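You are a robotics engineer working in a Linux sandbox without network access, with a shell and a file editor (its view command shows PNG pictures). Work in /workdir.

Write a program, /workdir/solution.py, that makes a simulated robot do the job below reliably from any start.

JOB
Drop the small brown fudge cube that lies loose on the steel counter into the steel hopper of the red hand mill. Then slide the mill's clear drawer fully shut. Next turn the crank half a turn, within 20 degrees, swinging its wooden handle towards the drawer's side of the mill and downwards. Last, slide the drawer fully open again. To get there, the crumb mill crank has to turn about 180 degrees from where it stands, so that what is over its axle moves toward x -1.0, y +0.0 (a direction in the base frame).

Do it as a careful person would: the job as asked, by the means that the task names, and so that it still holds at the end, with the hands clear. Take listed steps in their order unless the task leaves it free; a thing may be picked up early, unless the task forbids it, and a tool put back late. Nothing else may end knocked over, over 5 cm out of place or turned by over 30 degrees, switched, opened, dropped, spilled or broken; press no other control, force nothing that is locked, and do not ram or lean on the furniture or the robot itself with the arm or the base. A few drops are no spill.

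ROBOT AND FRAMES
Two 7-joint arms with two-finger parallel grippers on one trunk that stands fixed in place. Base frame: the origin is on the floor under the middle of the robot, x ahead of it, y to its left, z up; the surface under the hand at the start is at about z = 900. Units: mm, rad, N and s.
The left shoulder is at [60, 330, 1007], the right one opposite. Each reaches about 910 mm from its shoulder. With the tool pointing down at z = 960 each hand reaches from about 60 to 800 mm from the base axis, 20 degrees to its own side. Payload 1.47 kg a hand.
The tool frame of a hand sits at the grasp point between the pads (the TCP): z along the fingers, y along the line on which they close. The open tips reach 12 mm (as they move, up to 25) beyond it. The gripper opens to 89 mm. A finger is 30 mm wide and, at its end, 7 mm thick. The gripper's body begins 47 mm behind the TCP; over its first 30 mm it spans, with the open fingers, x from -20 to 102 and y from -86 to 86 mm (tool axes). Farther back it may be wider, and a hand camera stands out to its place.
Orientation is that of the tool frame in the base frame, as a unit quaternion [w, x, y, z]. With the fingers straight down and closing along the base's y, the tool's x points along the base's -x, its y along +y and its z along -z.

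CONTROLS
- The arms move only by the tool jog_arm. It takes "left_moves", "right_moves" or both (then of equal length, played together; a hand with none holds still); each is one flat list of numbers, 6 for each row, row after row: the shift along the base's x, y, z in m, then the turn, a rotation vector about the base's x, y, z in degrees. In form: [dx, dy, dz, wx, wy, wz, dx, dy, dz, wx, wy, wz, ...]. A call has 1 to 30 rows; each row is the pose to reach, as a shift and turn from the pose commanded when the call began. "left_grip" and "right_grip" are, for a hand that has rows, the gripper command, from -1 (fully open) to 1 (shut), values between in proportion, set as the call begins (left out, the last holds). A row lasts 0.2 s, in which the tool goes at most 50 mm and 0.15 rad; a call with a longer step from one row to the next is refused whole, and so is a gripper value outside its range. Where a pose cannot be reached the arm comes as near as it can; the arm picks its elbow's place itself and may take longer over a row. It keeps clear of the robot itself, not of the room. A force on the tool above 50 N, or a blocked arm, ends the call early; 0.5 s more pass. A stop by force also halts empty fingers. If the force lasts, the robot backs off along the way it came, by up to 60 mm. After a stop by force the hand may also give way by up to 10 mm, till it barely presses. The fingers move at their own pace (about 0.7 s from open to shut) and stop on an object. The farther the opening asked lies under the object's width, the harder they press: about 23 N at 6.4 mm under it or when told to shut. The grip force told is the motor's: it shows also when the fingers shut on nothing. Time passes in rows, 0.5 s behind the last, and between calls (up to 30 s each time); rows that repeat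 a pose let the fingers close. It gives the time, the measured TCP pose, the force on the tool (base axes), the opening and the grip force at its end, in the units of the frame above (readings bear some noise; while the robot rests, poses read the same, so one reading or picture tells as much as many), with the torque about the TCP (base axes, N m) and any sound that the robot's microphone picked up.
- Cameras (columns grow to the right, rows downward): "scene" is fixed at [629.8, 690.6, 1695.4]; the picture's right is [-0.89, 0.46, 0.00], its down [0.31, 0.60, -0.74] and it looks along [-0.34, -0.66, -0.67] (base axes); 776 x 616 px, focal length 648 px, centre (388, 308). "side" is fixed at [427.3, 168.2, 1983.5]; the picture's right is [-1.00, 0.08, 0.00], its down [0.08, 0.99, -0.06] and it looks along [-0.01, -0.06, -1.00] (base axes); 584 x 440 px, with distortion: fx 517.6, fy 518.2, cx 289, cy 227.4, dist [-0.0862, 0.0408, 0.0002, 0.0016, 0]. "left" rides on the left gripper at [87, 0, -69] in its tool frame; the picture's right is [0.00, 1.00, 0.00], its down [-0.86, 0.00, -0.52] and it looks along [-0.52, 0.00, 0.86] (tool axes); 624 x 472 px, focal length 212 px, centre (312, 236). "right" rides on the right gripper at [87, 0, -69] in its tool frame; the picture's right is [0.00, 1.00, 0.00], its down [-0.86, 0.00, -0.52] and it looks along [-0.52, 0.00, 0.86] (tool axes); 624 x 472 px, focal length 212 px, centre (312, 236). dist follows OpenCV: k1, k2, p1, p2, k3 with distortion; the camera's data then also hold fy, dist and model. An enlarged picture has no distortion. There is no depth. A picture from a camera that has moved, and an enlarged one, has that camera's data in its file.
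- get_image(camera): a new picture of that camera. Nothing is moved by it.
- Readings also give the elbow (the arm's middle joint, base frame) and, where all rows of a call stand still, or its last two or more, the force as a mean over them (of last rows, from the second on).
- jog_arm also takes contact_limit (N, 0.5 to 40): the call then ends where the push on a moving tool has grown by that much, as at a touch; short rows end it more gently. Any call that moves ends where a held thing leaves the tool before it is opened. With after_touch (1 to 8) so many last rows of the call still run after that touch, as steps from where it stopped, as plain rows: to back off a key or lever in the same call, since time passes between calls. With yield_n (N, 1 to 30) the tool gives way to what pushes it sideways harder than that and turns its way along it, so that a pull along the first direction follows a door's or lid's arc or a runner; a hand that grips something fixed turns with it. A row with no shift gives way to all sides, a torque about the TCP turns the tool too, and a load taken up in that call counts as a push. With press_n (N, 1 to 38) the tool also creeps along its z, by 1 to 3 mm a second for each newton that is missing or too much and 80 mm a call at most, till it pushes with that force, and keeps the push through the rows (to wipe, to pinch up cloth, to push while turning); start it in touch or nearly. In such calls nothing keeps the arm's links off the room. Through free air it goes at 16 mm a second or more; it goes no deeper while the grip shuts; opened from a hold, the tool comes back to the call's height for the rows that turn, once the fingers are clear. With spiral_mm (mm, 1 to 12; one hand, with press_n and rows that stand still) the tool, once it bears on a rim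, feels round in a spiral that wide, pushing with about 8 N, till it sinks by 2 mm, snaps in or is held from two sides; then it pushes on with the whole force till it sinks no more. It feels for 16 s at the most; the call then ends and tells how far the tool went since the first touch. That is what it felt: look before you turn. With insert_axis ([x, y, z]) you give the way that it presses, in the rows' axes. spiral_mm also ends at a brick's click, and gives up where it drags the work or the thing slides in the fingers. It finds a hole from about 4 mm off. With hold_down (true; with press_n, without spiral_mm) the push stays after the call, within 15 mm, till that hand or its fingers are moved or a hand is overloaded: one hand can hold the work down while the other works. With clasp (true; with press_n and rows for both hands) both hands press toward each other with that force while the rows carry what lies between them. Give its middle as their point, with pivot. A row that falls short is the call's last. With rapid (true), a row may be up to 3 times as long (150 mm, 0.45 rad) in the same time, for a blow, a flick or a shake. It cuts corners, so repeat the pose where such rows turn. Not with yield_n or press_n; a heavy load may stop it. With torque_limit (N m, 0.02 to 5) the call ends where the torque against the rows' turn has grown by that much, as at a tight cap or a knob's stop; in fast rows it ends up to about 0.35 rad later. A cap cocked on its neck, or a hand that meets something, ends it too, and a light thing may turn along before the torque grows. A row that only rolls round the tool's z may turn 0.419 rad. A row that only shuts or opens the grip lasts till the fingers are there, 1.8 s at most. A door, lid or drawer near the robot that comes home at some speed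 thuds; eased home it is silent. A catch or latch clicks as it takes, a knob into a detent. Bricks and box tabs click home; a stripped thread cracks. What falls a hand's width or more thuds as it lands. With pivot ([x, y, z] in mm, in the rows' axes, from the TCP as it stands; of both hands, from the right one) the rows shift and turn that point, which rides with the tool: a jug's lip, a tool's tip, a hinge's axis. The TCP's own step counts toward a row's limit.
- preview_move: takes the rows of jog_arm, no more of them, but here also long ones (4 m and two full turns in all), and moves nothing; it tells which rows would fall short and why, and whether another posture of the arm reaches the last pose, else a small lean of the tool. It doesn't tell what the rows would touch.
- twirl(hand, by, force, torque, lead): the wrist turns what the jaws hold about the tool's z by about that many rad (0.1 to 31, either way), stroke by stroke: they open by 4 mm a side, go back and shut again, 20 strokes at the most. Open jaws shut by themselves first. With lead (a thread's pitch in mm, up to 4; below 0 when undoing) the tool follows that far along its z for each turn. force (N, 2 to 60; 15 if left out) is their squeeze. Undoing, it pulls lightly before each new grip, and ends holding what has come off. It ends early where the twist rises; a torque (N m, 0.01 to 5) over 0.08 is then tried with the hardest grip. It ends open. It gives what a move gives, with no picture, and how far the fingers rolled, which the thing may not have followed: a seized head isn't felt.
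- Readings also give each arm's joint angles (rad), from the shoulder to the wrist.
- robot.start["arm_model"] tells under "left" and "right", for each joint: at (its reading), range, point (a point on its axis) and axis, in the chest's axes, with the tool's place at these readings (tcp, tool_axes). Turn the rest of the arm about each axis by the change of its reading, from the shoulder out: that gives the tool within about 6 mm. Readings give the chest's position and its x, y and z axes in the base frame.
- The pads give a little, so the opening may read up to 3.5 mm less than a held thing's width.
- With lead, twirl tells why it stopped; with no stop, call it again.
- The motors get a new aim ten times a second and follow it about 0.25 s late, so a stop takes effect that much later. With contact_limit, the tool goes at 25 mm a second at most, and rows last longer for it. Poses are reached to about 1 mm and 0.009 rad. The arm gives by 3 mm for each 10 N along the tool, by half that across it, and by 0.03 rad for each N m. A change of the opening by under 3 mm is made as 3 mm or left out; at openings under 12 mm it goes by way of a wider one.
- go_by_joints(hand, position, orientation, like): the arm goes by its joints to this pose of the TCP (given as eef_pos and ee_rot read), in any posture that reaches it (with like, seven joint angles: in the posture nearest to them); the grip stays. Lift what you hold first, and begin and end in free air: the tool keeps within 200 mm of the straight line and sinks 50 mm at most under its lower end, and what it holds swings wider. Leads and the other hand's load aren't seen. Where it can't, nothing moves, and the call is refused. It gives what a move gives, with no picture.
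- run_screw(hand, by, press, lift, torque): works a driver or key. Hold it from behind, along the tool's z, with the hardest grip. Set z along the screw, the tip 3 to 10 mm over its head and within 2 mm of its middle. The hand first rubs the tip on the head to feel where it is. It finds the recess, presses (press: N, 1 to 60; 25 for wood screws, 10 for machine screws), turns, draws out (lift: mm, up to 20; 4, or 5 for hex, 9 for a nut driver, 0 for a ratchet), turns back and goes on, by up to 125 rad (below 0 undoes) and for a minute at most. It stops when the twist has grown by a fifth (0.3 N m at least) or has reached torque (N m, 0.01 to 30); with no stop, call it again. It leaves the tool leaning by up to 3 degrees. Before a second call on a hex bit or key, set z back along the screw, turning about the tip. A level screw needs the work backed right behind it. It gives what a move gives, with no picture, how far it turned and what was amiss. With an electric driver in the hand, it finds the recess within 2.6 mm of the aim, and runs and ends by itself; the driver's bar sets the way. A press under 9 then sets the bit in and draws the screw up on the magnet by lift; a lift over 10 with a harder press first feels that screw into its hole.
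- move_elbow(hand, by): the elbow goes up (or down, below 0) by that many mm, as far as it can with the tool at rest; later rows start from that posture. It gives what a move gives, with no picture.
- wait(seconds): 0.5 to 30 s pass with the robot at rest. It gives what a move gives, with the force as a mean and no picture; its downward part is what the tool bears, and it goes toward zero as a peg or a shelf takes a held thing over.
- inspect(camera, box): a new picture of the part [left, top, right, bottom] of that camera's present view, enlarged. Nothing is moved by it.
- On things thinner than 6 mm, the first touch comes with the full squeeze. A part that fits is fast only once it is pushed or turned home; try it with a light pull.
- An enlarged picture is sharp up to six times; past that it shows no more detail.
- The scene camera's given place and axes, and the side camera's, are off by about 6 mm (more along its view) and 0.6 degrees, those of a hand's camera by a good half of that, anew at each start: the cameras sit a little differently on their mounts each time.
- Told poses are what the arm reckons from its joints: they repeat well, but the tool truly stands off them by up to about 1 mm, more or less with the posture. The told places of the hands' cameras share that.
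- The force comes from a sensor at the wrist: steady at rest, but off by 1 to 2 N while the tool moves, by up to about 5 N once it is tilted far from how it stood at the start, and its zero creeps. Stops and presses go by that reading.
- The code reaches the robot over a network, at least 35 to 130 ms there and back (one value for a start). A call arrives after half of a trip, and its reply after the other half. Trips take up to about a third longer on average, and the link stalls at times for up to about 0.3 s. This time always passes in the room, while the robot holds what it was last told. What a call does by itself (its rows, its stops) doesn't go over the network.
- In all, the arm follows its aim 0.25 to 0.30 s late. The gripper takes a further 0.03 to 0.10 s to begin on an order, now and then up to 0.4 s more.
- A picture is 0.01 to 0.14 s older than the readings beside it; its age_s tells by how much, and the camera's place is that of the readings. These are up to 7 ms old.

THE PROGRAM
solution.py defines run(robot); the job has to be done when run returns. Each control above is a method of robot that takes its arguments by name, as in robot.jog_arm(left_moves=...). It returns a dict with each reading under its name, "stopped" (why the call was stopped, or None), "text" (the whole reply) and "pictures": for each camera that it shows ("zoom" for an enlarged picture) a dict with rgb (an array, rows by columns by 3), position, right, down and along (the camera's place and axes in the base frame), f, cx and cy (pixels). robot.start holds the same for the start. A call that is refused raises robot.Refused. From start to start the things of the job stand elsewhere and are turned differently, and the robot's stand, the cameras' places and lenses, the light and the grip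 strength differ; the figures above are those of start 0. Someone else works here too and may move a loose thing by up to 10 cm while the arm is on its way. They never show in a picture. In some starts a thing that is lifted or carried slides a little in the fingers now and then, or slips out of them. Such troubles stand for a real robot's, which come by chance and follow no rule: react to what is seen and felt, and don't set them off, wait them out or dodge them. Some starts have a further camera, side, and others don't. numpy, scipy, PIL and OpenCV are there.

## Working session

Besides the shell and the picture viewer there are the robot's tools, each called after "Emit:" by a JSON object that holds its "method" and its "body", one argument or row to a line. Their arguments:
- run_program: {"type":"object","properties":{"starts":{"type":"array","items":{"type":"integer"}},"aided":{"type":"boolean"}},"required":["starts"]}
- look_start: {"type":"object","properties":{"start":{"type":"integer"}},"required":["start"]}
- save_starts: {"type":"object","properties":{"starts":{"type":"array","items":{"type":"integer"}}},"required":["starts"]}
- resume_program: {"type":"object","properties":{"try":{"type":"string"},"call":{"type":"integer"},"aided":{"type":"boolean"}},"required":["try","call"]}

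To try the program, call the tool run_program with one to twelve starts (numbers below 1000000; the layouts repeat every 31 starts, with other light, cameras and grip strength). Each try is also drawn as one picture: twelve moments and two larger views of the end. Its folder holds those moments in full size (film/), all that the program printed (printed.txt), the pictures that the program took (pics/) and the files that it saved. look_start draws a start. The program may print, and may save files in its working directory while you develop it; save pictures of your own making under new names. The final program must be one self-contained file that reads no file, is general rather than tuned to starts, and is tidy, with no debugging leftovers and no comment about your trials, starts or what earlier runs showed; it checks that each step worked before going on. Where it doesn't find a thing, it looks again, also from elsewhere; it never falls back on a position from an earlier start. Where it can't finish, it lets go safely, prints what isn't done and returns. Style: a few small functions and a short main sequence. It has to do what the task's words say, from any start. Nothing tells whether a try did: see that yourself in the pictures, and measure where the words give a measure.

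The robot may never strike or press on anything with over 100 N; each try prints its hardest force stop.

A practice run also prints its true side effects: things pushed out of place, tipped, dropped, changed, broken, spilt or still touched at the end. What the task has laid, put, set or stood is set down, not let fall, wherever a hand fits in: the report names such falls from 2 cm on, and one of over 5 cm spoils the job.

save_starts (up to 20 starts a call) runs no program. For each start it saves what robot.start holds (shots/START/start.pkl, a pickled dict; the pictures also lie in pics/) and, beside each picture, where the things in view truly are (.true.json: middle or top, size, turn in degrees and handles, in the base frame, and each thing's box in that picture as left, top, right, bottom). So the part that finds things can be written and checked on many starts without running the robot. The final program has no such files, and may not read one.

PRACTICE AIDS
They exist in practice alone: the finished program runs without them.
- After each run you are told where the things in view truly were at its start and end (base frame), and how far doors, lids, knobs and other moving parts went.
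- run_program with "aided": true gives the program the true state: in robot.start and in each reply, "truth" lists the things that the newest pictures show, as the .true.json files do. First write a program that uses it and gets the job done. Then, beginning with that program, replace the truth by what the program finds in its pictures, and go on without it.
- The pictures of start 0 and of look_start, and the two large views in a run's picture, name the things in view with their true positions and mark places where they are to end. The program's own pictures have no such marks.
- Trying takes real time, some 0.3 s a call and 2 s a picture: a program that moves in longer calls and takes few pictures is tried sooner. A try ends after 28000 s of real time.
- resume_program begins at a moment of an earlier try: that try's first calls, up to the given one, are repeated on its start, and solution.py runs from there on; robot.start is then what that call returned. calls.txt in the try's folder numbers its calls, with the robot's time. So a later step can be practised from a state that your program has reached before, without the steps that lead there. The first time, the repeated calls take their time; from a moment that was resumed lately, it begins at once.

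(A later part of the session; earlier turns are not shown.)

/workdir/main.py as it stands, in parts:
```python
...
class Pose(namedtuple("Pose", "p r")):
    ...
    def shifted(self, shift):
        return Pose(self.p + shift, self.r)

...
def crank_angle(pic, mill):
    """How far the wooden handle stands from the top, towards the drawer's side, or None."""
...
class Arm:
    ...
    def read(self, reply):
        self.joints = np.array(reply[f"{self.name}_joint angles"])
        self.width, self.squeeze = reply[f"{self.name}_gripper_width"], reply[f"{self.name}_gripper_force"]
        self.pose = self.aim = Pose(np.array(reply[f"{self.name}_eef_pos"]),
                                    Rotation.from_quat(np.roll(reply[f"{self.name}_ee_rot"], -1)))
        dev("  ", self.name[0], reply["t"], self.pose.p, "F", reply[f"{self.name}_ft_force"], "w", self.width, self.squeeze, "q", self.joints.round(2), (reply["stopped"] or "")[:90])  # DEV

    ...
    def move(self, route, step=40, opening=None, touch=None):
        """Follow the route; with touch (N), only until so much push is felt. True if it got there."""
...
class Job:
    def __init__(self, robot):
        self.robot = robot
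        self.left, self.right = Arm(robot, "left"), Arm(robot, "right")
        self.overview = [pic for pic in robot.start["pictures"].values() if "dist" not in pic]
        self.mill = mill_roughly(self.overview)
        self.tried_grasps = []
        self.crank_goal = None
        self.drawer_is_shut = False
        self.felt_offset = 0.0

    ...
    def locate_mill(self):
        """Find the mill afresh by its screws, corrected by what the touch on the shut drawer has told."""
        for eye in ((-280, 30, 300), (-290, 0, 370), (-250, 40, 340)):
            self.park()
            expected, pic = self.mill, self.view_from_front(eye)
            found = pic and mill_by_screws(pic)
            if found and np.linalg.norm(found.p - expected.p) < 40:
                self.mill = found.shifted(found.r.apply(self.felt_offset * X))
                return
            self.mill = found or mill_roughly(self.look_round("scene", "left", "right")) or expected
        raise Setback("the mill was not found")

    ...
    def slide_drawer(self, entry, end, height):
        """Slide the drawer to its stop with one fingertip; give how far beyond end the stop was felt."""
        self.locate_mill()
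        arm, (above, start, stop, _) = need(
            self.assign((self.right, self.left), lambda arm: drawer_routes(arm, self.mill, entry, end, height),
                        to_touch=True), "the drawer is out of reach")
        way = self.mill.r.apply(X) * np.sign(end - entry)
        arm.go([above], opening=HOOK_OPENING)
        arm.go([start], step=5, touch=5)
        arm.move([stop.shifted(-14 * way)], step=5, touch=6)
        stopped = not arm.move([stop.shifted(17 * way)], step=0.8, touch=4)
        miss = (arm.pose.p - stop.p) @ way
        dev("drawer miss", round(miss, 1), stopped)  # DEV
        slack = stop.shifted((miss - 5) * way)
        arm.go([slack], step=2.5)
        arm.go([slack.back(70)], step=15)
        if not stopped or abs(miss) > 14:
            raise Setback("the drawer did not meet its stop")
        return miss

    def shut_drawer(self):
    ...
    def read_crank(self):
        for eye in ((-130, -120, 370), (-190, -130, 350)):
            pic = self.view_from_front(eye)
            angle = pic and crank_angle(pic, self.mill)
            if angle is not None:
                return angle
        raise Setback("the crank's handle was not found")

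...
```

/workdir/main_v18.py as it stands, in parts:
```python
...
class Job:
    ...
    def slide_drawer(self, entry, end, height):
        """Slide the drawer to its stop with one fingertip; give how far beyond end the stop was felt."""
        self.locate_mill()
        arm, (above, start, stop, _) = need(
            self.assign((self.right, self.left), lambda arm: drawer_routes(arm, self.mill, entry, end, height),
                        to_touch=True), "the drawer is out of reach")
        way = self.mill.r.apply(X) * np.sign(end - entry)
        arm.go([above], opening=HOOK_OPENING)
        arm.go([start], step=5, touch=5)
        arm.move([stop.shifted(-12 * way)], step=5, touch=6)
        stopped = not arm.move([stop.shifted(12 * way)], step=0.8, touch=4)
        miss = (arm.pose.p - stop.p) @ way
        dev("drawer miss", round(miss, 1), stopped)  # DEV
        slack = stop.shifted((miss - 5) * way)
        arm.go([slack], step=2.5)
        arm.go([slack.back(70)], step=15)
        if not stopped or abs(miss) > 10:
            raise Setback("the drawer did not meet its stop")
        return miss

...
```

```bash
cd /workdir; cat runs/022_start69/log.txt | cut -c1-250 | grep -v '^cubes' | tail -105
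```

```text
   r 70.1 [ 300.7 -330.  1299.9] F [-0.3, 0.2, -0.2] w 18.0 0.0 q [ 0.05 -0.45 -0.02  1.44 -0.01  2.15 -1.55] 
   r 72.7 [ 468.8 -309.9 1210.3] F [0.1, 0.0, -0.5] w 18.0 0.1 q [ 0.03 -0.57  0.03  2.06 -0.02  1.13 -1.5 ] 
mill [[0.26, 725.15, -222.9, 903.13, -0.33]]
   r 76.4 [ 794.9 -164.5 1198.4] F [0.2, 0.1, -0.5] w 18.0 0.1 q [ 0.14  0.49  0.11  1.08  0.02  0.79 -1.66] 
grasp right [805.6 -99.9 930.5] [ 0.51 -0.39 -0.77] [ 0.61 -0.46  0.64]
   r 83.5 [760.9 -66.4 996.7] F [0.4, -0.1, -1.0] w 37.9 0.2 q [ 0.66  0.84 -0.26  0.94 -0.49  1.12  1.32] 
!! feed_hopper: the arm would come too near the mill
   r 85.6 [ 655.5   11.2 1151.3] F [0.0, -0.1, -0.8] w 37.9 0.1 q [ 0.88  0.86 -0.48  0.49 -0.3   1.6   1.2 ] 
   r 90.3 [ 300.6 -330.3 1300. ] F [0.0, 0.0, -0.1] w 37.9 0.2 q [ 0.02 -0.44 -0.01  1.43 -0.    2.15 -1.56] 
   r 92.5 [ 478.3 -277.9 1141.5] F [0.5, -0.2, -0.1] w 37.9 0.0 q [ 0.05 -0.58  0.09  2.26 -0.03  0.94 -1.42] 
mill [[0.35, 725.12, -224.31, 903.32, -0.56]]
   r 95.7 [ 694.1 -277.6 1191.5] F [0.1, 0.4, -0.4] w 37.9 0.2 q [ 0.03  0.55  0.1   0.71 -0.04  1.62 -0.93] 
hopper 3
   r 99.5 [ 794.8 -163.4 1197.2] F [-0.4, 0.3, -0.6] w 37.9 0.1 q [ 0.03  0.49  0.27  1.1  -0.1   0.77 -1.62] 
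drag right [799.1 -97.2 946.9] [ 0.56 -0.32 -0.77] [0.5  0.87 0.  ]
   r 104.4 [ 751.5  -69.4 1013.1] F [0.3, 0.0, -1.0] w 0.0 21.8 q [ 0.47  0.69  0.07  1.13 -0.75  1.05 -0.24] 
   r 109.5 [798.2 -97.2 947.2] F [0.3, 0.4, -0.5] w 0.0 21.9 q [ 0.41  0.87  0.04  1.02 -0.75  0.95 -0.26] 
   r 113.2 [798.3 -96.7 937.3] F [0.6, 0.0, 0.5] w 0.0 21.8 q [ 0.42  0.88  0.04  1.03 -0.76  0.93 -0.24] stopped in row 16 (right hand): the force on the tool changed by as much as was asked; the
   r 116.4 [799.8 -52.5 937.1] F [-0.3, -0.9, 2.5] w 0.0 21.6 q [ 0.48  1.02  0.04  0.77 -0.72  1.06 -0.27] 
   r 117.6 [799.2 -52.5 946.6] F [0.5, 0.0, -0.8] w 0.0 21.3 q [ 0.48  1.02  0.05  0.75 -0.72  1.08 -0.29] 
!! feed_hopper: the cube could not be taken where it lay, and was drawn aside
   r 120.2 [ 632.8   42.7 1174.7] F [0.4, 0.4, -0.6] w 0.0 21.6 q [ 0.81  0.85  0.02  0.39 -0.69  1.68 -0.39] 
   r 122.6 [ 299.8 -330.3 1300.1] F [-0.1, 0.0, -0.1] w 0.0 21.9 q [ 0.03 -0.45 -0.01  1.44 -0.01  2.15 -1.56] 
   r 124.8 [ 479.2 -278.1 1140.1] F [0.3, 0.3, -0.3] w 0.0 21.1 q [ 0.05 -0.57  0.08  2.26 -0.03  0.94 -1.42] 
mill [[0.36, 725.27, -224.36, 903.98, -0.42]]
   r 128.0 [ 695.4 -276.8 1191. ] F [-0.3, 0.1, -0.1] w 0.0 21.4 q [ 0.02  0.56  0.13  0.68 -0.05  1.64 -0.92] 
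hopper 1
   r 131.1 [ 800.3 -123.5 1199. ] F [0.2, 0.4, -0.2] w 0.0 21.4 q [ 0.09  0.59  0.3   0.94 -0.15  0.85 -1.6 ] 
grasp right [806.4 -54.5 938. ] [ 0.54 -0.22 -0.81] [0.83 0.29 0.47]
   r 136.5 [ 760.5  -35.4 1007.1] F [0.6, 0.3, -1.8] w 37.9 0.0 q [ 0.54  0.79 -0.03  0.97 -0.53  1.04  0.48] 
!! feed_hopper: the arm would come too near the mill
   r 138.4 [ 640.3   15.1 1188.7] F [0.4, 0.4, -1.5] w 37.9 0.0 q [ 0.73  0.6  -0.02  0.75 -0.54  1.5   0.44] 
   r 142.2 [ 300.2 -330.3 1299.9] F [-0.3, 0.4, -0.1] w 37.9 0.1 q [ 0.03 -0.45 -0.02  1.44 -0.    2.15 -1.56] 
   r 144.4 [ 479.4 -279.1 1140.8] F [0.4, 0.5, -0.3] w 37.9 0.2 q [ 0.05 -0.57  0.08  2.26 -0.04  0.94 -1.42] 
mill [[0.36, 725.2, -224.08, 903.48, -0.47]]
   r 147.2 [ 696.  -276.6 1189.3] F [-0.2, 0.4, -0.5] w 37.9 0.0 q [ 0.02  0.57  0.13  0.67 -0.06  1.64 -0.93] 
hopper 1
   r 150.5 [ 800.7 -123.4 1197.5] F [0.0, 0.3, -0.4] w 37.9 0.1 q [ 0.09  0.58  0.3   0.95 -0.15  0.84 -1.6 ] 
grasp right [805.8 -59.4 930.5] [ 0.6  -0.22 -0.77] [ 0.72 -0.26  0.64]
   r 156.6 [755.6 -40.6 998.1] F [0.2, 0.2, 0.3] w 37.9 0.1 q [ 0.56  0.69 -0.08  1.19 -0.62  0.87  1.18] 
carry [ 718.2 -225.2 1118.6] [ 0.37  0.06 -0.93] [0.92 0.15 0.37]
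   r 161.3 [818.7 -62.3 930.9] F [0.3, 0.2, -0.8] w 37.9 0.1 q [ 0.48  0.98 -0.08  0.9  -0.57  0.83  1.1 ] 
   r 162.8 [818.7 -62.4 930.6] F [0.3, 0.1, -0.8] w 29.3 0.6 q [ 0.48  0.98 -0.08  0.9  -0.57  0.83  1.1 ] 
   r 164.7 [818.7 -62.4 930.7] F [0.2, 0.2, -0.7] w 28.3 6.3 q [ 0.48  0.98 -0.08  0.9  -0.57  0.83  1.1 ] 
   r 169.5 [ 703.6 -227.4 1185.9] F [0.1, 0.7, -0.3] w 28.3 6.2 q [ 0.11  0.4   0.07  1.01 -0.03  1.35  0.01] 
   r 172.9 [ 718.6 -224.7 1118.6] F [0.1, 0.3, -0.1] w 28.3 6.1 q [ 0.11  0.39  0.07  1.24 -0.03  1.14  0.02] 
   r 174.3 [ 718.6 -224.8 1118.7] F [0.1, 0.4, -0.1] w 36.5 0.0 q [ 0.11  0.38  0.07  1.24 -0.03  1.14  0.02] 
   r 175.3 [ 703.7 -226.8 1184.3] F [0.3, 0.2, -0.5] w 36.5 0.0 q [ 0.11  0.4   0.07  1.02 -0.03  1.34  0.02] 
   r 177.8 [ 696.  -275.9 1189.7] F [0.2, 0.0, -0.1] w 36.5 0.1 q [ 0.    0.57  0.16  0.68 -0.08  1.64 -0.92] 
hopper 728
   r 179.9 [ 299.8 -330.1 1300.3] F [-0.3, 0.4, 0.1] w 36.5 0.1 q [ 0.03 -0.45 -0.02  1.44 -0.01  2.15 -1.56] 
   r 182.2 [ 480.2 -278.7 1140.1] F [0.4, 0.0, -0.5] w 36.5 0.1 q [ 0.03 -0.57  0.1   2.26 -0.02  0.93 -1.43] 
mill [[0.36, 725.24, -224.1, 903.82, -0.44]]
   r 184.1 [ 458.3 -208.6  981.4] F [0.2, 0.0, -0.5] w 25.2 0.0 q [-0.26 -0.62  0.72  2.68 -0.33  0.46 -0.74] 
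   r 186.7 [ 486.3 -220.3  948.4] F [0.5, 0.3, -0.7] w 25.2 0.0 q [-0.48 -0.5   0.86  2.67 -0.47  0.31 -0.65] 
   r 191.8 [ 576.3 -221.5  948.5] F [0.3, 0.1, -0.4] w 25.2 0.1 q [-1.12 -0.24  1.38  2.37 -0.76  0.33 -0.49] 
   r 198.4 [ 598.6 -222.3  947.4] F [-2.6, 0.2, -0.5] w 25.7 0.0 q [-1.43 -0.23  1.66  2.3  -0.75  0.33 -0.51] 
   r 200.7 [ 603.  -222.2  947.1] F [-3.4, 0.3, -0.7] w 25.9 0.0 q [-1.48 -0.24  1.71  2.28 -0.73  0.32 -0.53] stopped in row 8 (right hand): the force on the tool changed by as much as was asked; the 
drawer miss 13.1 True
   r 201.9 [ 598.8 -222.2  949. ] F [-1.8, -0.1, -2.3] w 25.7 0.0 q [-1.41 -0.23  1.64  2.3  -0.76  0.32 -0.5 ] 
   r 203.7 [ 555.2 -203.5 1001.9] F [0.6, 0.2, -0.4] w 25.2 0.1 q [-0.68 -0.34  1.    2.38 -0.49  0.44 -0.7 ] 
   r 206.5 [ 398.5 -136.  1190.3] F [0.2, 0.1, -0.5] w 25.2 0.0 q [-0.15 -0.77  0.66  2.14 -0.11  1.14 -0.97] 
   r 209.2 [ 300.  -329.9 1299.5] F [-0.2, 0.2, 0.1] w 25.2 0.1 q [ 0.02 -0.45 -0.01  1.44 -0.    2.15 -1.57] 
   r 211.6 [ 479.  -278.3 1141.4] F [0.2, 0.1, -0.1] w 25.2 0.0 q [ 0.04 -0.58  0.09  2.26 -0.02  0.93 -1.42] 
mill [[0.35, 725.08, -224.42, 903.95, -0.47]]
   r 214.0 [ 641.4 -430.5 1210.6] F [0.1, 0.3, -0.1] w 25.2 0.1 q [-0.03  0.04 -0.18  1.5   0.12  1.09 -1.8 ] 
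crank 0.74 8
   r 216.0 [ 718.4 -405.2 1178. ] F [-0.1, 0.3, -0.1] w 0.0 19.9 q [-0.25  0.45 -0.12  1.06  0.74  1.38 -2.11] 
   r 220.0 [ 753.2 -364.9 1117.1] F [-0.7, 0.5, 0.3] w 0.0 20.9 q [-0.17  0.5  -0.09  1.16  0.73  1.2  -2.12] 
   r 226.6 [ 658.7 -364.6 1077.4] F [3.0, -0.1, 2.0] w 0.0 19.7 q [-0.17  0.14 -0.09  1.75  0.78  1.03 -2.31] 
   r 233.2 [ 697.4 -364.4  982.8] F [-2.3, 0.4, 2.8] w 0.0 20.0 q [-0.17  0.34 -0.06  1.73  0.88  0.89 -2.44] 
   r 235.8 [ 706.  -364.2  979.6] F [-0.2, 0.0, 0.4] w 0.0 20.3 q [-0.17  0.37 -0.05  1.7   0.88  0.88 -2.44] 
   r 237.2 [ 656.8 -419.4 1061.9] F [-0.6, 0.3, 0.2] w 0.0 20.1 q [-0.26  0.21 -0.12  1.7   0.8   1.1  -2.4 ] 
   r 239.6 [ 641.2 -430.2 1211. ] F [-0.1, -0.2, -0.2] w 0.0 20.5 q [-0.11  0.03 -0.1   1.5   0.11  1.09 -1.79] 
crank 0.71 186
   r 241.8 [ 298.9 -329.3 1300.9] F [-0.2, 0.0, 0.2] w 0.0 20.6 q [ 0.02 -0.46 -0.01  1.44 -0.    2.15 -1.56] 
   r 244.1 [ 493.2 -280.  1138.5] F [0.1, -0.1, -0.7] w 0.0 20.1 q [ 0.04 -0.52  0.08  2.23 -0.02  0.92 -1.43] 
mill [[0.34, 725.18, -224.3, 904.33, -0.45]]
   r 246.9 [ 602.9 -211.5  987.4] F [0.4, 0.0, -0.2] w 24.7 0.1 q [-0.24 -0.01  0.55  2.2  -0.94  0.56 -0.43] 
   r 249.7 [ 629.2 -222.4  954.5] F [-1.5, 0.2, -1.2] w 24.7 0.1 q [-0.24  0.13  0.52  2.14 -1.1   0.55 -0.33] stopped in row 9 (right hand): the force on the tool changed by as much as was asked; the 
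!! open_drawer: the right arm was stopped on its way
   r 252.7 [ 437.2 -141.3 1190.5] F [0.2, 0.0, -0.2] w 24.7 0.1 q [ 0.05 -0.56  0.52  2.08 -0.35  1.13 -0.82] 
   r 255.4 [ 299.6 -330.1 1300.1] F [-0.4, -0.1, 0.3] w 24.7 0.0 q [ 0.03 -0.45 -0.02  1.44 -0.01  2.15 -1.56] 
   r 257.6 [ 492.  -280.  1140.5] F [0.1, 0.1, -0.1] w 24.7 0.0 q [ 0.02 -0.53  0.1   2.23 -0.02  0.92 -1.43] 
mill [[0.33, 724.88, -224.31, 903.8, -0.5]]
   r 259.6 [ 470.8 -209.2  981.2] F [0.4, 0.1, -0.3] w 24.7 0.1 q [-0.27 -0.56  0.7   2.65 -0.42  0.45 -0.69] 
   r 262.2 [ 499.2 -221.   948.8] F [0.6, 0.0, -0.5] w 24.7 0.0 q [-0.53 -0.45  0.87  2.63 -0.54  0.31 -0.6 ] 
   r 266.8 [ 588.9 -221.7  948.6] F [0.5, 0.1, -0.2] w 24.7 0.0 q [-1.3  -0.13  1.55  2.31 -0.92  0.4  -0.39] 
   r 269.6 [ 594.3 -221.5  947.6] F [-0.4, 0.1, -0.7] w 24.7 0.0 q [-1.41 -0.16  1.66  2.29 -0.88  0.38 -0.42] stopped in row 11 (right hand): the force on the tool changed by as much as was asked; the
drawer miss -8.3 True
   r 270.8 [ 590.4 -222.3  949.5] F [0.5, -0.5, -0.5] w 24.7 0.1 q [-1.31 -0.14  1.56  2.31 -0.93  0.39 -0.37] 
   r 272.6 [ 546.  -204.  1001.5] F [0.3, -0.2, -0.2] w 24.7 0.1 q [-0.6  -0.36  0.93  2.4  -0.51  0.45 -0.68] 
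   r 274.6 [ 388.2 -136.1 1190.5] F [0.7, 0.0, -0.5] w 24.7 0.1 q [-0.1  -0.78  0.64  2.16 -0.13  1.16 -0.94] 
   r 276.5 [ 299.4 -330.2 1300.3] F [-0.5, -0.4, 0.5] w 24.7 0.0 q [ 0.01 -0.45 -0.    1.44 -0.    2.15 -1.57] 
   r 278.7 [ 492.  -278.9 1140.8] F [-0.1, -0.1, 0.1] w 24.7 0.1 q [ 0.03 -0.53  0.09  2.23 -0.03  0.92 -1.42] 
mill [[0.33, 724.76, -224.55, 903.04, -0.52]]
   r 280.6 [ 593.9 -210.8  987.7] F [0.3, -0.4, -0.3] w 24.7 0.1 q [-0.3  -0.04  0.61  2.23 -0.92  0.55 -0.43] 
   r 283.3 [ 621.6 -222.7  954.5] F [0.2, 0.0, -0.2] w 24.7 0.1 q [-0.3   0.11  0.59  2.17 -1.12  0.55 -0.3 ] 
   r 287.3 [ 540.1 -221.7  954.7] F [0.2, -0.2, -0.3] w 24.7 0.0 q [-0.26 -0.19  0.57  2.45 -0.96  0.45 -0.33] 
   r 292.0 [ 526.6 -221.4  955.2] F [1.3, 0.0, 1.8] w 25.2 1.0 q [-0.24 -0.24  0.56  2.5  -0.93  0.44 -0.35] stopped in row 21 (right hand): the force on the tool changed by as much as was asked; the
drawer miss -0.4 True
   r 293.2 [ 531.3 -221.4  953.4] F [0.1, -0.1, -0.3] w 24.7 0.0 q [-0.25 -0.22  0.56  2.48 -0.94  0.44 -0.34] 
   r 294.8 [ 488.1 -203.3 1005.2] F [0.2, 0.1, -0.4] w 24.7 0.0 q [-0.05 -0.44  0.47  2.54 -0.63  0.56 -0.56] 
   r 296.8 [ 333.6 -137.  1190.3] F [0.3, -0.2, -0.6] w 24.7 0.1 q [ 0.26 -0.8   0.5   2.2  -0.3   1.31 -0.75] 
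   r 298.6 [ 300.  -330.4 1300.1] F [0.0, -0.2, 0.1] w 24.7 0.1 q [ 0.03 -0.45 -0.02  1.44 -0.    2.15 -1.56] 
```

View /workdir/runs/022_start69/film.png

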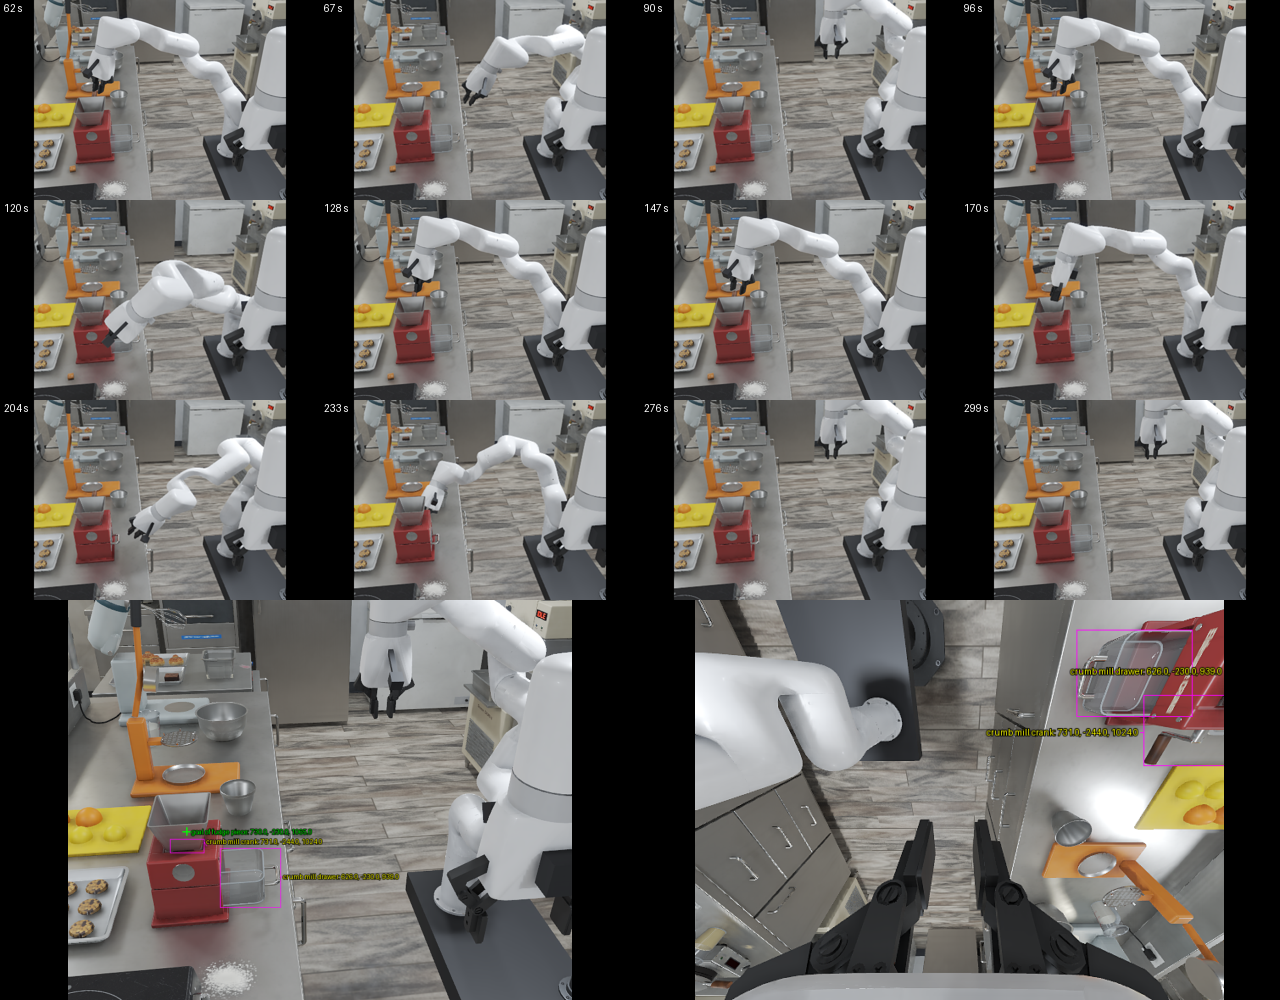

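```bash
cd /workdir; python - <<'E'
s=open('main.py').read()
s=s.replace('''        arm.move([stop.shifted(-14 * way)], step=5, touch=6)
        stopped = not arm.move([stop.shifted(17 * way)], step=0.8, touch=4)
''','''        arm.move([stop.shifted(-12 * way)], step=5, touch=6)
        stopped = not arm.move([stop.shifted(17 * way)], step=1, touch=4)
''').replace("stop.shifted(17 * way)], step=1, touch=4","stop.shifted(16 * way)], step=1, touch=4")
s=s.replace("if not stopped or abs(miss) > 14:","if not stopped or abs(miss) > 12:")
s=s.replace("self.felt_offset = 0.0","self.felt_offset = np.zeros(3)")
s=s.replace("self.mill = found.shifted(found.r.apply(self.felt_offset * X))","self.mill = found.shifted(self.felt_offset)")
s=s.replace("        return miss\n","        return miss * way\n")
s=s.replace("give how far beyond end the stop was felt","give the shift from end to where the stop was felt")
s=s.replace("angle = pic and crank_angle(pic, self.mill)","angle = pic and crank_angle(pic, self.mill.shifted(-self.felt_offset))")
s=s.replace("the arm would come too near the mill","there is no clear way down to the cube")
open('main.py','w').write(s)
E
cp main.py solution.py; python -c "import main"; grep -n "felt_offset" main.py; rm -f log.txt
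```

```text
558:        self.felt_offset = np.zeros(3)
600:                self.mill = found.shifted(self.felt_offset)
709:        self.felt_offset += self.slide_drawer(BAR_OPEN - 24, BAR_SHUT - 10, BAR_HEIGHT - 12)
721:            angle = pic and crank_angle(pic, self.mill.shifted(-self.felt_offset))
```

Emit:
{"method": "run_program", "body": {
  "starts": [93,94,95,96,97,98,99,101,102,103,104,105]
}}

```text
start 93: the program ran to its end; ended at 120 s after 55 calls; force stops 0; side effects: none; picture: runs/024_start93/film.png
truly, at the start (base frame, mm): fudge piece middle [360.0, 363.0, 908.0], turned 171.0 degrees; crumb mill hopper top [530.0, 120.0, 1065.0], turned -90.0 degrees; crumb mill drawer middle [426.0, 120.0, 939.0], slid to 90.0 (shut 0.0, open 90.0); crumb mill crank middle [530.0, 107.0, 1036.0], turned to 0.0 degrees (shut 0.0, open 360.0); crumb mill middle [530.0, 120.0, 1017.0], turned -90.0 degrees; juice beaker middle [428.0, -250.0, 937.0], turned -180.0 degrees
truly, at the end (base frame, mm): fudge piece middle [517.0, 101.0, 1070.0], turned -180.0 degrees; crumb mill hopper top [530.0, 120.0, 1065.0], turned -90.0 degrees; crumb mill drawer middle [426.0, 120.0, 939.0], slid to 90.0 (shut 0.0, open 90.0); crumb mill crank middle [530.0, 106.0, 1024.0], turned to 182.1 degrees (shut 0.0, open 360.0); citrus press lever middle [665.0, -440.0, 1280.0], turned to 80.0 degrees (shut 80.0, open 0.0); juice beaker middle [428.0, -250.0, 937.0], turned -180.0 degrees; induction plate heat dial middle [489.0, 440.0, 937.0], turned to 210.0 degrees (shut 210.0, open 0.0); crumb mill middle [530.0, 120.0, 1017.0], turned -90.0 degrees
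truly, parts that move: crumb mill drawer slides from 0 (shut) to 90 (open) mm: 90 at the start, -0 to 90 on the way, 90 at the end; crumb mill crank turns from 0 (shut) to 360 (open) degrees: 0 at the start, 0 to 182.1 on the way, 182.1 at the end; induction plate heat dial turns from 210 (shut) to 0 (open) degrees: 210 at the start, 210 to 210 on the way, 210 at the end; citrus press lever turns from 80 (shut) to 0 (open) degrees: 80 at the start, 80 to 80 on the way, 80 at the end; sugar cupboard door turns from 0 (shut) to 110 (open) degrees: 0 at the start, 0 to 0 on the way, 0 at the end; whisk drawer slides from 0 (shut) to 595 (open) mm: 0 at the start, 0 to 0 on the way, 0 at the end
Done.

start 94: the program ran to its end; ended at 121 s after 55 calls; force stops 0; side effects: none; picture: runs/024_start94/film.png
truly, at the start (base frame, mm): fudge piece middle [386.0, 200.0, 908.0], turned -116.0 degrees; crumb mill hopper top [580.0, 20.0, 1065.0], turned -90.0 degrees; crumb mill drawer middle [476.0, 20.0, 939.0], slid to 90.0 (shut 0.0, open 90.0); crumb mill crank middle [580.0, 6.0, 1036.0], turned to 0.0 degrees (shut 0.0, open 360.0)
truly, at the end (base frame, mm): fudge piece middle [603.0, -3.0, 1069.0], turned 90.0 degrees; crumb mill hopper top [580.0, 20.0, 1065.0], turned -90.0 degrees; crumb mill drawer middle [477.0, 20.0, 939.0], slid to 89.9 (shut 0.0, open 90.0); crumb mill crank middle [580.0, 6.0, 1024.0], turned to 183.9 degrees (shut 0.0, open 360.0); juice beaker middle [478.0, -350.0, 937.0], turned 180.0 degrees; induction plate heat dial middle [539.0, 340.0, 937.0], turned to 210.0 degrees (shut 210.0, open 0.0)
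truly, parts that move: crumb mill drawer slides from 0 (shut) to 90 (open) mm: 90 at the start, -0 to 90 on the way, 89.9 at the end; crumb mill crank turns from 0 (shut) to 360 (open) degrees: 0 at the start, 0 to 183.9 on the way, 183.9 at the end; induction plate heat dial turns from 210 (shut) to 0 (open) degrees: 210 at the start, 210 to 210 on the way, 210 at the end; sugar cupboard door turns from 0 (shut) to 110 (open) degrees: 0 at the start, 0 to 0 on the way, 0 at the end; citrus press lever turns from 80 (shut) to 0 (open) degrees: 80 at the start, 80 to 80 on the way, 80 at the end; whisk drawer slides from 0 (shut) to 595 (open) mm: 0 at the start, 0 to 0 on the way, 0 at the end
Done.

start 95: the program ran to its end; ended at 124 s after 56 calls; force stops 0; side effects: none; picture: runs/024_start95/film.png
truly, at the start (base frame, mm): fudge piece middle [507.0, 70.0, 908.0], turned 50.0 degrees; crumb mill hopper top [480.0, -80.0, 1065.0], turned -90.0 degrees; crumb mill drawer middle [376.0, -80.0, 939.0], slid to 90.0 (shut 0.0, open 90.0); crumb mill crank middle [480.0, -94.0, 1036.0], turned to 0.0 degrees (shut 0.0, open 360.0); induction plate heat dial middle [439.0, 240.0, 937.0], turned to 210.0 degrees (shut 210.0, open 0.0); crumb mill middle [480.0, -80.0, 1017.0], turned -90.0 degrees; induction plate middle [615.0, 320.0, 932.0], turned -90.0 degrees
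truly, at the end (base frame, mm): fudge piece middle [494.0, -91.0, 1070.0], turned 38.0 degrees; crumb mill hopper top [480.0, -80.0, 1065.0], turned -90.0 degrees; crumb mill drawer middle [376.0, -80.0, 939.0], slid to 90.0 (shut 0.0, open 90.0); crumb mill crank middle [480.0, -94.0, 1024.0], turned to 178.4 degrees (shut 0.0, open 360.0); juice beaker middle [378.0, -450.0, 937.0], turned 180.0 degrees; induction plate heat dial middle [439.0, 240.0, 937.0], turned to 210.0 degrees (shut 210.0, open 0.0); crumb mill middle [480.0, -80.0, 1017.0], turned -90.0 degrees; citrus press lever middle [615.0, -640.0, 1280.0], turned to 80.0 degrees (shut 80.0, open 0.0)
truly, parts that move: crumb mill drawer slides from 0 (shut) to 90 (open) mm: 90 at the start, -0 to 90 on the way, 90 at the end; crumb mill crank turns from 0 (shut) to 360 (open) degrees: 0 at the start, 0 to 178.4 on the way, 178.4 at the end; induction plate heat dial turns from 210 (shut) to 0 (open) degrees: 210 at the start, 210 to 210 on the way, 210 at the end; citrus press lever turns from 80 (shut) to 0 (open) degrees: 80 at the start, 80 to 80 on the way, 80 at the end; whisk drawer slides from 0 (shut) to 595 (open) mm: 0 at the start, 0 to 0 on the way, 0 at the end
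Done.

start 96: the program ran to its end; ended at 127 s after 55 calls; force stops 0; side effects: none; picture: runs/024_start96/film.png
truly, at the start (base frame, mm): fudge piece middle [376.0, 173.0, 908.0], turned -34.0 degrees; crumb mill hopper top [530.0, 70.0, 1065.0], turned -90.0 degrees; crumb mill drawer middle [426.0, 70.0, 939.0], slid to 90.0 (shut 0.0, open 90.0); crumb mill crank middle [530.0, 57.0, 1036.0], turned to 0.0 degrees (shut 0.0, open 360.0); crumb mill middle [530.0, 70.0, 1017.0], turned -90.0 degrees
truly, at the end (base frame, mm): fudge piece middle [517.0, 91.0, 1070.0], turned 0.0 degrees; crumb mill hopper top [530.0, 70.0, 1065.0], turned -90.0 degrees; crumb mill drawer middle [426.0, 70.0, 939.0], slid to 90.0 (shut 0.0, open 90.0); crumb mill crank middle [530.0, 57.0, 1024.0], turned to 182.3 degrees (shut 0.0, open 360.0); juice beaker middle [428.0, -300.0, 937.0], turned -180.0 degrees; citrus press lever middle [665.0, -490.0, 1280.0], turned to 80.0 degrees (shut 80.0, open 0.0); induction plate heat dial middle [489.0, 390.0, 937.0], turned to 210.0 degrees (shut 210.0, open 0.0)
truly, parts that move: crumb mill drawer slides from 0 (shut) to 90 (open) mm: 90 at the start, -0 to 90 on the way, 90 at the end; crumb mill crank turns from 0 (shut) to 360 (open) degrees: 0 at the start, 0 to 182.3 on the way, 182.3 at the end; induction plate heat dial turns from 210 (shut) to 0 (open) degrees: 210 at the start, 210 to 210 on the way, 210 at the end; citrus press lever turns from 80 (shut) to 0 (open) degrees: 80 at the start, 80 to 80 on the way, 80 at the end; sugar cupboard door turns from 0 (shut) to 110 (open) degrees: 0 at the start, 0 to 0 on the way, 0 at the end; whisk drawer slides from 0 (shut) to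 595 (open) mm: 0 at the start, 0 to 0 on the way, 0 at the end
Done.

start 97: the program ran to its end; ended at 120 s after 55 calls; force stops 0; side effects: none; picture: runs/024_start97/film.png
truly, at the start (base frame, mm): fudge piece middle [492.0, 460.0, 908.0], turned 126.0 degrees; crumb mill drawer middle [476.0, 120.0, 939.0], slid to 90.0 (shut 0.0, open 90.0); crumb mill crank middle [580.0, 106.0, 1036.0], turned to 0.0 degrees (shut 0.0, open 360.0)
truly, at the end (base frame, mm): fudge piece middle [561.0, 117.0, 1070.0], turned 124.0 degrees; crumb mill hopper top [580.0, 120.0, 1065.0], turned -90.0 degrees; crumb mill drawer middle [484.0, 120.0, 939.0], slid to 82.2 (shut 0.0, open 90.0); crumb mill crank middle [581.0, 106.0, 1024.0], turned to 186.9 degrees (shut 0.0, open 360.0); juice beaker middle [478.0, -250.0, 937.0], turned 180.0 degrees; citrus press lever middle [715.0, -440.0, 1280.0], turned to 80.0 degrees (shut 80.0, open 0.0); induction plate heat dial middle [539.0, 440.0, 937.0], turned to 210.0 degrees (shut 210.0, open 0.0)
truly, parts that move: crumb mill drawer slides from 0 (shut) to 90 (open) mm: 90 at the start, -0 to 90 on the way, 82.2 at the end; crumb mill crank turns from 0 (shut) to 360 (open) degrees: 0 at the start, 0 to 186.9 on the way, 186.9 at the end; induction plate heat dial turns from 210 (shut) to 0 (open) degrees: 210 at the start, 210 to 210 on the way, 210 at the end; citrus press lever turns from 80 (shut) to 0 (open) degrees: 80 at the start, 80 to 80 on the way, 80 at the end; whisk drawer slides from 0 (shut) to 595 (open) mm: 0 at the start, 0 to 0 on the way, 0 at the end
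Done.

start 98: the program ran to its end; ended at 121 s after 55 calls; force stops 0; side effects: none; picture: runs/024_start98/film.png
truly, at the start (base frame, mm): fudge piece middle [726.0, 283.0, 908.0], turned -24.0 degrees; crumb mill drawer middle [476.0, 120.0, 939.0], slid to 90.0 (shut 0.0, open 90.0); crumb mill crank middle [580.0, 107.0, 1036.0], turned to 0.0 degrees (shut 0.0, open 360.0)
truly, at the end (base frame, mm): fudge piece middle [557.0, 114.0, 1069.0], turned 0.0 degrees; crumb mill hopper top [580.0, 120.0, 1065.0], turned -90.0 degrees; crumb mill drawer middle [476.0, 120.0, 939.0], slid to 89.9 (shut 0.0, open 90.0); crumb mill crank middle [580.0, 107.0, 1024.0], turned to 179.2 degrees (shut 0.0, open 360.0); juice beaker middle [478.0, -250.0, 937.0], turned -180.0 degrees; citrus press lever middle [715.0, -440.0, 1280.0], turned to 80.0 degrees (shut 80.0, open 0.0); induction plate heat dial middle [539.0, 440.0, 937.0], turned to 210.0 degrees (shut 210.0, open 0.0)
truly, parts that move: crumb mill drawer slides from 0 (shut) to 90 (open) mm: 90 at the start, -0 to 90 on the way, 89.9 at the end; crumb mill crank turns from 0 (shut) to 360 (open) degrees: 0 at the start, 0 to 179.2 on the way, 179.2 at the end; induction plate heat dial turns from 210 (shut) to 0 (open) degrees: 210 at the start, 210 to 210 on the way, 210 at the end; citrus press lever turns from 80 (shut) to 0 (open) degrees: 80 at the start, 80 to 80 on the way, 80 at the end; whisk drawer slides from 0 (shut) to 595 (open) mm: 0 at the start, 0 to 0 on the way, 0 at the end
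Done.

start 99: the program ran to its end; ended at 162 s after 78 calls; force stops 0; side effects: none; picture: runs/024_start99/film.png
truly, at the start (base frame, mm): fudge piece middle [390.0, 505.0, 908.0], turned -137.0 degrees; crumb mill hopper top [580.0, 120.0, 1065.0], turned -90.0 degrees; crumb mill drawer middle [476.0, 120.0, 939.0], slid to 90.0 (shut 0.0, open 90.0); crumb mill crank middle [580.0, 106.0, 1036.0], turned to 0.0 degrees (shut 0.0, open 360.0)
truly, at the end (base frame, mm): fudge piece middle [561.0, 120.0, 1070.0], turned -140.0 degrees; crumb mill hopper top [580.0, 120.0, 1065.0], turned -90.0 degrees; crumb mill drawer middle [476.0, 120.0, 939.0], slid to 90.0 (shut 0.0, open 90.0); crumb mill crank middle [580.0, 106.0, 1024.0], turned to 182.2 degrees (shut 0.0, open 360.0); juice beaker middle [478.0, -250.0, 937.0], turned 180.0 degrees; citrus press lever middle [715.0, -440.0, 1280.0], turned to 80.0 degrees (shut 80.0, open 0.0); induction plate heat dial middle [539.0, 440.0, 937.0], turned to 210.0 degrees (shut 210.0, open 0.0)
truly, parts that move: crumb mill drawer slides from 0 (shut) to 90 (open) mm: 90 at the start, -0 to 90 on the way, 90 at the end; crumb mill crank turns from 0 (shut) to 360 (open) degrees: 0 at the start, 0 to 182.2 on the way, 182.2 at the end; induction plate heat dial turns from 210 (shut) to 0 (open) degrees: 210 at the start, 210 to 210 on the way, 210 at the end; citrus press lever turns from 80 (shut) to 0 (open) degrees: 80 at the start, 80 to 80 on the way, 80 at the end; sugar cupboard door turns from 0 (shut) to 110 (open) degrees: 0 at the start, 0 to 0 on the way, 0 at the end; whisk drawer slides from 0 (shut) to 595 (open) mm: 0 at the start, 0 to 0 on the way, 0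 at the end
feed_hopper: the fingers missed the cube
Done.

start 101: the program ran to its end; ended at 125 s after 55 calls; force stops 0; side effects: none; picture: runs/024_start101/film.png
truly, at the start (base frame, mm): fudge piece middle [438.0, 277.0, 908.0], turned -72.0 degrees; crumb mill hopper top [580.0, 120.0, 1065.0], turned -90.0 degrees; crumb mill drawer middle [476.0, 120.0, 939.0], slid to 90.0 (shut 0.0, open 90.0); crumb mill crank middle [580.0, 107.0, 1036.0], turned to 0.0 degrees (shut 0.0, open 360.0)
truly, at the end (base frame, mm): fudge piece middle [557.0, 114.0, 1069.0], turned -90.0 degrees; crumb mill hopper top [580.0, 120.0, 1065.0], turned -90.0 degrees; crumb mill drawer middle [476.0, 120.0, 939.0], slid to 89.9 (shut 0.0, open 90.0); crumb mill crank middle [581.0, 107.0, 1024.0], turned to 185.4 degrees (shut 0.0, open 360.0); juice beaker middle [478.0, -250.0, 937.0], turned -180.0 degrees; citrus press lever middle [715.0, -440.0, 1280.0], turned to 80.0 degrees (shut 80.0, open 0.0); induction plate heat dial middle [539.0, 440.0, 937.0], turned to 210.0 degrees (shut 210.0, open 0.0)
truly, parts that move: crumb mill drawer slides from 0 (shut) to 90 (open) mm: 90 at the start, -0 to 90 on the way, 89.9 at the end; crumb mill crank turns from 0 (shut) to 360 (open) degrees: 0 at the start, 0 to 185.4 on the way, 185.4 at the end; induction plate heat dial turns from 210 (shut) to 0 (open) degrees: 210 at the start, 210 to 210 on the way, 210 at the end; citrus press lever turns from 80 (shut) to 0 (open) degrees: 80 at the start, 80 to 80 on the way, 80 at the end; sugar cupboard door turns from 0 (shut) to 110 (open) degrees: 0 at the start, 0 to 0 on the way, 0 at the end; whisk drawer slides from 0 (shut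) to 595 (open) mm: 0 at the start, 0 to 0 on the way, 0 at the end
Done.

start 102: the program ran to its end; ended at 122 s after 55 calls; force stops 0; side effects: none; picture: runs/024_start102/film.png
truly, at the start (base frame, mm): fudge piece middle [411.0, 168.0, 908.0], turned -156.0 degrees; crumb mill hopper top [530.0, 70.0, 1065.0], turned -90.0 degrees; crumb mill drawer middle [426.0, 70.0, 939.0], slid to 90.0 (shut 0.0, open 90.0); crumb mill crank middle [530.0, 56.0, 1036.0], turned to 0.0 degrees (shut 0.0, open 360.0); crumb mill middle [530.0, 70.0, 1017.0], turned -90.0 degrees
truly, at the end (base frame, mm): fudge piece middle [511.0, 81.0, 1070.0], turned -144.0 degrees; crumb mill hopper top [530.0, 70.0, 1065.0], turned -90.0 degrees; crumb mill drawer middle [426.0, 70.0, 939.0], slid to 90.0 (shut 0.0, open 90.0); crumb mill crank middle [530.0, 56.0, 1024.0], turned to 182.9 degrees (shut 0.0, open 360.0); juice beaker middle [428.0, -300.0, 937.0], turned 180.0 degrees; citrus press lever middle [665.0, -490.0, 1280.0], turned to 80.0 degrees (shut 80.0, open 0.0); induction plate heat dial middle [489.0, 390.0, 937.0], turned to 210.0 degrees (shut 210.0, open 0.0)
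truly, parts that move: crumb mill drawer slides from 0 (shut) to 90 (open) mm: 90 at the start, -0 to 90 on the way, 90 at the end; crumb mill crank turns from 0 (shut) to 360 (open) degrees: 0 at the start, 0 to 182.9 on the way, 182.9 at the end; induction plate heat dial turns from 210 (shut) to 0 (open) degrees: 210 at the start, 210 to 210 on the way, 210 at the end; citrus press lever turns from 80 (shut) to 0 (open) degrees: 80 at the start, 80 to 80 on the way, 80 at the end; sugar cupboard door turns from 0 (shut) to 110 (open) degrees: 0 at the start, 0 to 0 on the way, 0 at the end; whisk drawer slides from 0 (shut) to 595 (open) mm: 0 at the start, 0 to 0 on the way, 0 at the end
Done.

start 103: the program ran to its end; ended at 130 s after 56 calls; force stops 0; side effects: none; picture: runs/024_start103/film.png
truly, at the start (base frame, mm): fudge piece middle [495.0, 504.0, 908.0], turned 117.0 degrees; crumb mill hopper top [580.0, 120.0, 1065.0], turned -90.0 degrees; crumb mill drawer middle [476.0, 120.0, 939.0], slid to 90.0 (shut 0.0, open 90.0); crumb mill crank middle [580.0, 107.0, 1036.0], turned to 0.0 degrees (shut 0.0, open 360.0)
truly, at the end (base frame, mm): fudge piece middle [555.0, 124.0, 1071.0], turned 90.0 degrees; crumb mill hopper top [580.0, 120.0, 1065.0], turned -90.0 degrees; crumb mill drawer middle [476.0, 120.0, 939.0], slid to 89.9 (shut 0.0, open 90.0); crumb mill crank middle [580.0, 107.0, 1024.0], turned to 178.6 degrees (shut 0.0, open 360.0); juice beaker middle [478.0, -250.0, 937.0], turned -180.0 degrees; citrus press lever middle [715.0, -440.0, 1280.0], turned to 80.0 degrees (shut 80.0, open 0.0); induction plate heat dial middle [539.0, 440.0, 937.0], turned to 210.0 degrees (shut 210.0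, open 0.0)
truly, parts that move: crumb mill drawer slides from 0 (shut) to 90 (open) mm: 90 at the start, -0 to 90 on the way, 89.9 at the end; crumb mill crank turns from 0 (shut) to 360 (open) degrees: 0 at the start, 0 to 178.6 on the way, 178.6 at the end; induction plate heat dial turns from 210 (shut) to 0 (open) degrees: 210 at the start, 210 to 210 on the way, 210 at the end; citrus press lever turns from 80 (shut) to 0 (open) degrees: 80 at the start, 80 to 80 on the way, 80 at the end; whisk drawer slides from 0 (shut) to 595 (open) mm: 0 at the start, 0 to 0 on the way, 0 at the end
Done.

start 104: the program ran to its end; ended at 124 s after 55 calls; force stops 0; side effects: none; picture: runs/024_start104/film.png
truly, at the start (base frame, mm): fudge piece middle [693.0, 191.0, 908.0], turned -155.0 degrees; crumb mill hopper top [530.0, 20.0, 1065.0], turned -90.0 degrees; crumb mill drawer middle [426.0, 20.0, 939.0], slid to 90.0 (shut 0.0, open 90.0); crumb mill crank middle [530.0, 6.0, 1036.0], turned to 0.0 degrees (shut 0.0, open 360.0); crumb mill middle [530.0, 20.0, 1017.0], turned -90.0 degrees
truly, at the end (base frame, mm): fudge piece middle [553.0, 10.0, 1069.0], turned 0.0 degrees; crumb mill hopper top [530.0, 20.0, 1065.0], turned -90.0 degrees; crumb mill drawer middle [426.0, 20.0, 939.0], slid to 90.0 (shut 0.0, open 90.0); crumb mill crank middle [530.0, 6.0, 1024.0], turned to 181.0 degrees (shut 0.0, open 360.0); juice beaker middle [428.0, -350.0, 937.0], turned 180.0 degrees; induction plate heat dial middle [489.0, 340.0, 937.0], turned to 210.0 degrees (shut 210.0, open 0.0); citrus press lever middle [665.0, -540.0, 1280.0], turned to 80.0 degrees (shut 80.0, open 0.0)
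truly, parts that move: crumb mill drawer slides from 0 (shut) to 90 (open) mm: 90 at the start, -0 to 90 on the way, 90 at the end; crumb mill crank turns from 0 (shut) to 360 (open) degrees: 0 at the start, 0 to 181 on the way, 181 at the end; induction plate heat dial turns from 210 (shut) to 0 (open) degrees: 210 at the start, 210 to 210 on the way, 210 at the end; citrus press lever turns from 80 (shut) to 0 (open) degrees: 80 at the start, 80 to 80 on the way, 80 at the end; whisk drawer slides from 0 (shut) to 595 (open) mm: 0 at the start, 0 to 0 on the way, 0 at the end
Done.

start 105: the program ran to its end; ended at 124 s after 55 calls; force stops 0; side effects: none; picture: runs/024_start105/film.png
truly, at the start (base frame, mm): fudge piece middle [584.0, 161.0, 908.0], turned -51.0 degrees; crumb mill drawer middle [476.0, 20.0, 939.0], slid to 90.0 (shut 0.0, open 90.0); crumb mill crank middle [580.0, 6.0, 1036.0], turned to 0.0 degrees (shut 0.0, open 360.0)
truly, at the end (base frame, mm): fudge piece middle [604.0, 10.0, 1071.0], turned -91.0 degrees; crumb mill hopper top [580.0, 20.0, 1065.0], turned -90.0 degrees; crumb mill drawer middle [476.0, 20.0, 939.0], slid to 90.0 (shut 0.0, open 90.0); crumb mill crank middle [580.0, 6.0, 1024.0], turned to 181.6 degrees (shut 0.0, open 360.0); juice beaker middle [478.0, -350.0, 937.0], turned 180.0 degrees; induction plate heat dial middle [539.0, 340.0, 937.0], turned to 210.0 degrees (shut 210.0, open 0.0)
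truly, parts that move: crumb mill drawer slides from 0 (shut) to 90 (open) mm: 90 at the start, -0 to 90 on the way, 90 at the end; crumb mill crank turns from 0 (shut) to 360 (open) degrees: 0 at the start, 0 to 181.6 on the way, 181.6 at the end; induction plate heat dial turns from 210 (shut) to 0 (open) degrees: 210 at the start, 210 to 210 on the way, 210 at the end; citrus press lever turns from 80 (shut) to 0 (open) degrees: 80 at the start, 80 to 80 on the way, 80 at the end; whisk drawer slides from 0 (shut) to 595 (open) mm: 0 at the start, 0 to 0 on the way, 0 at the end
Done.
```

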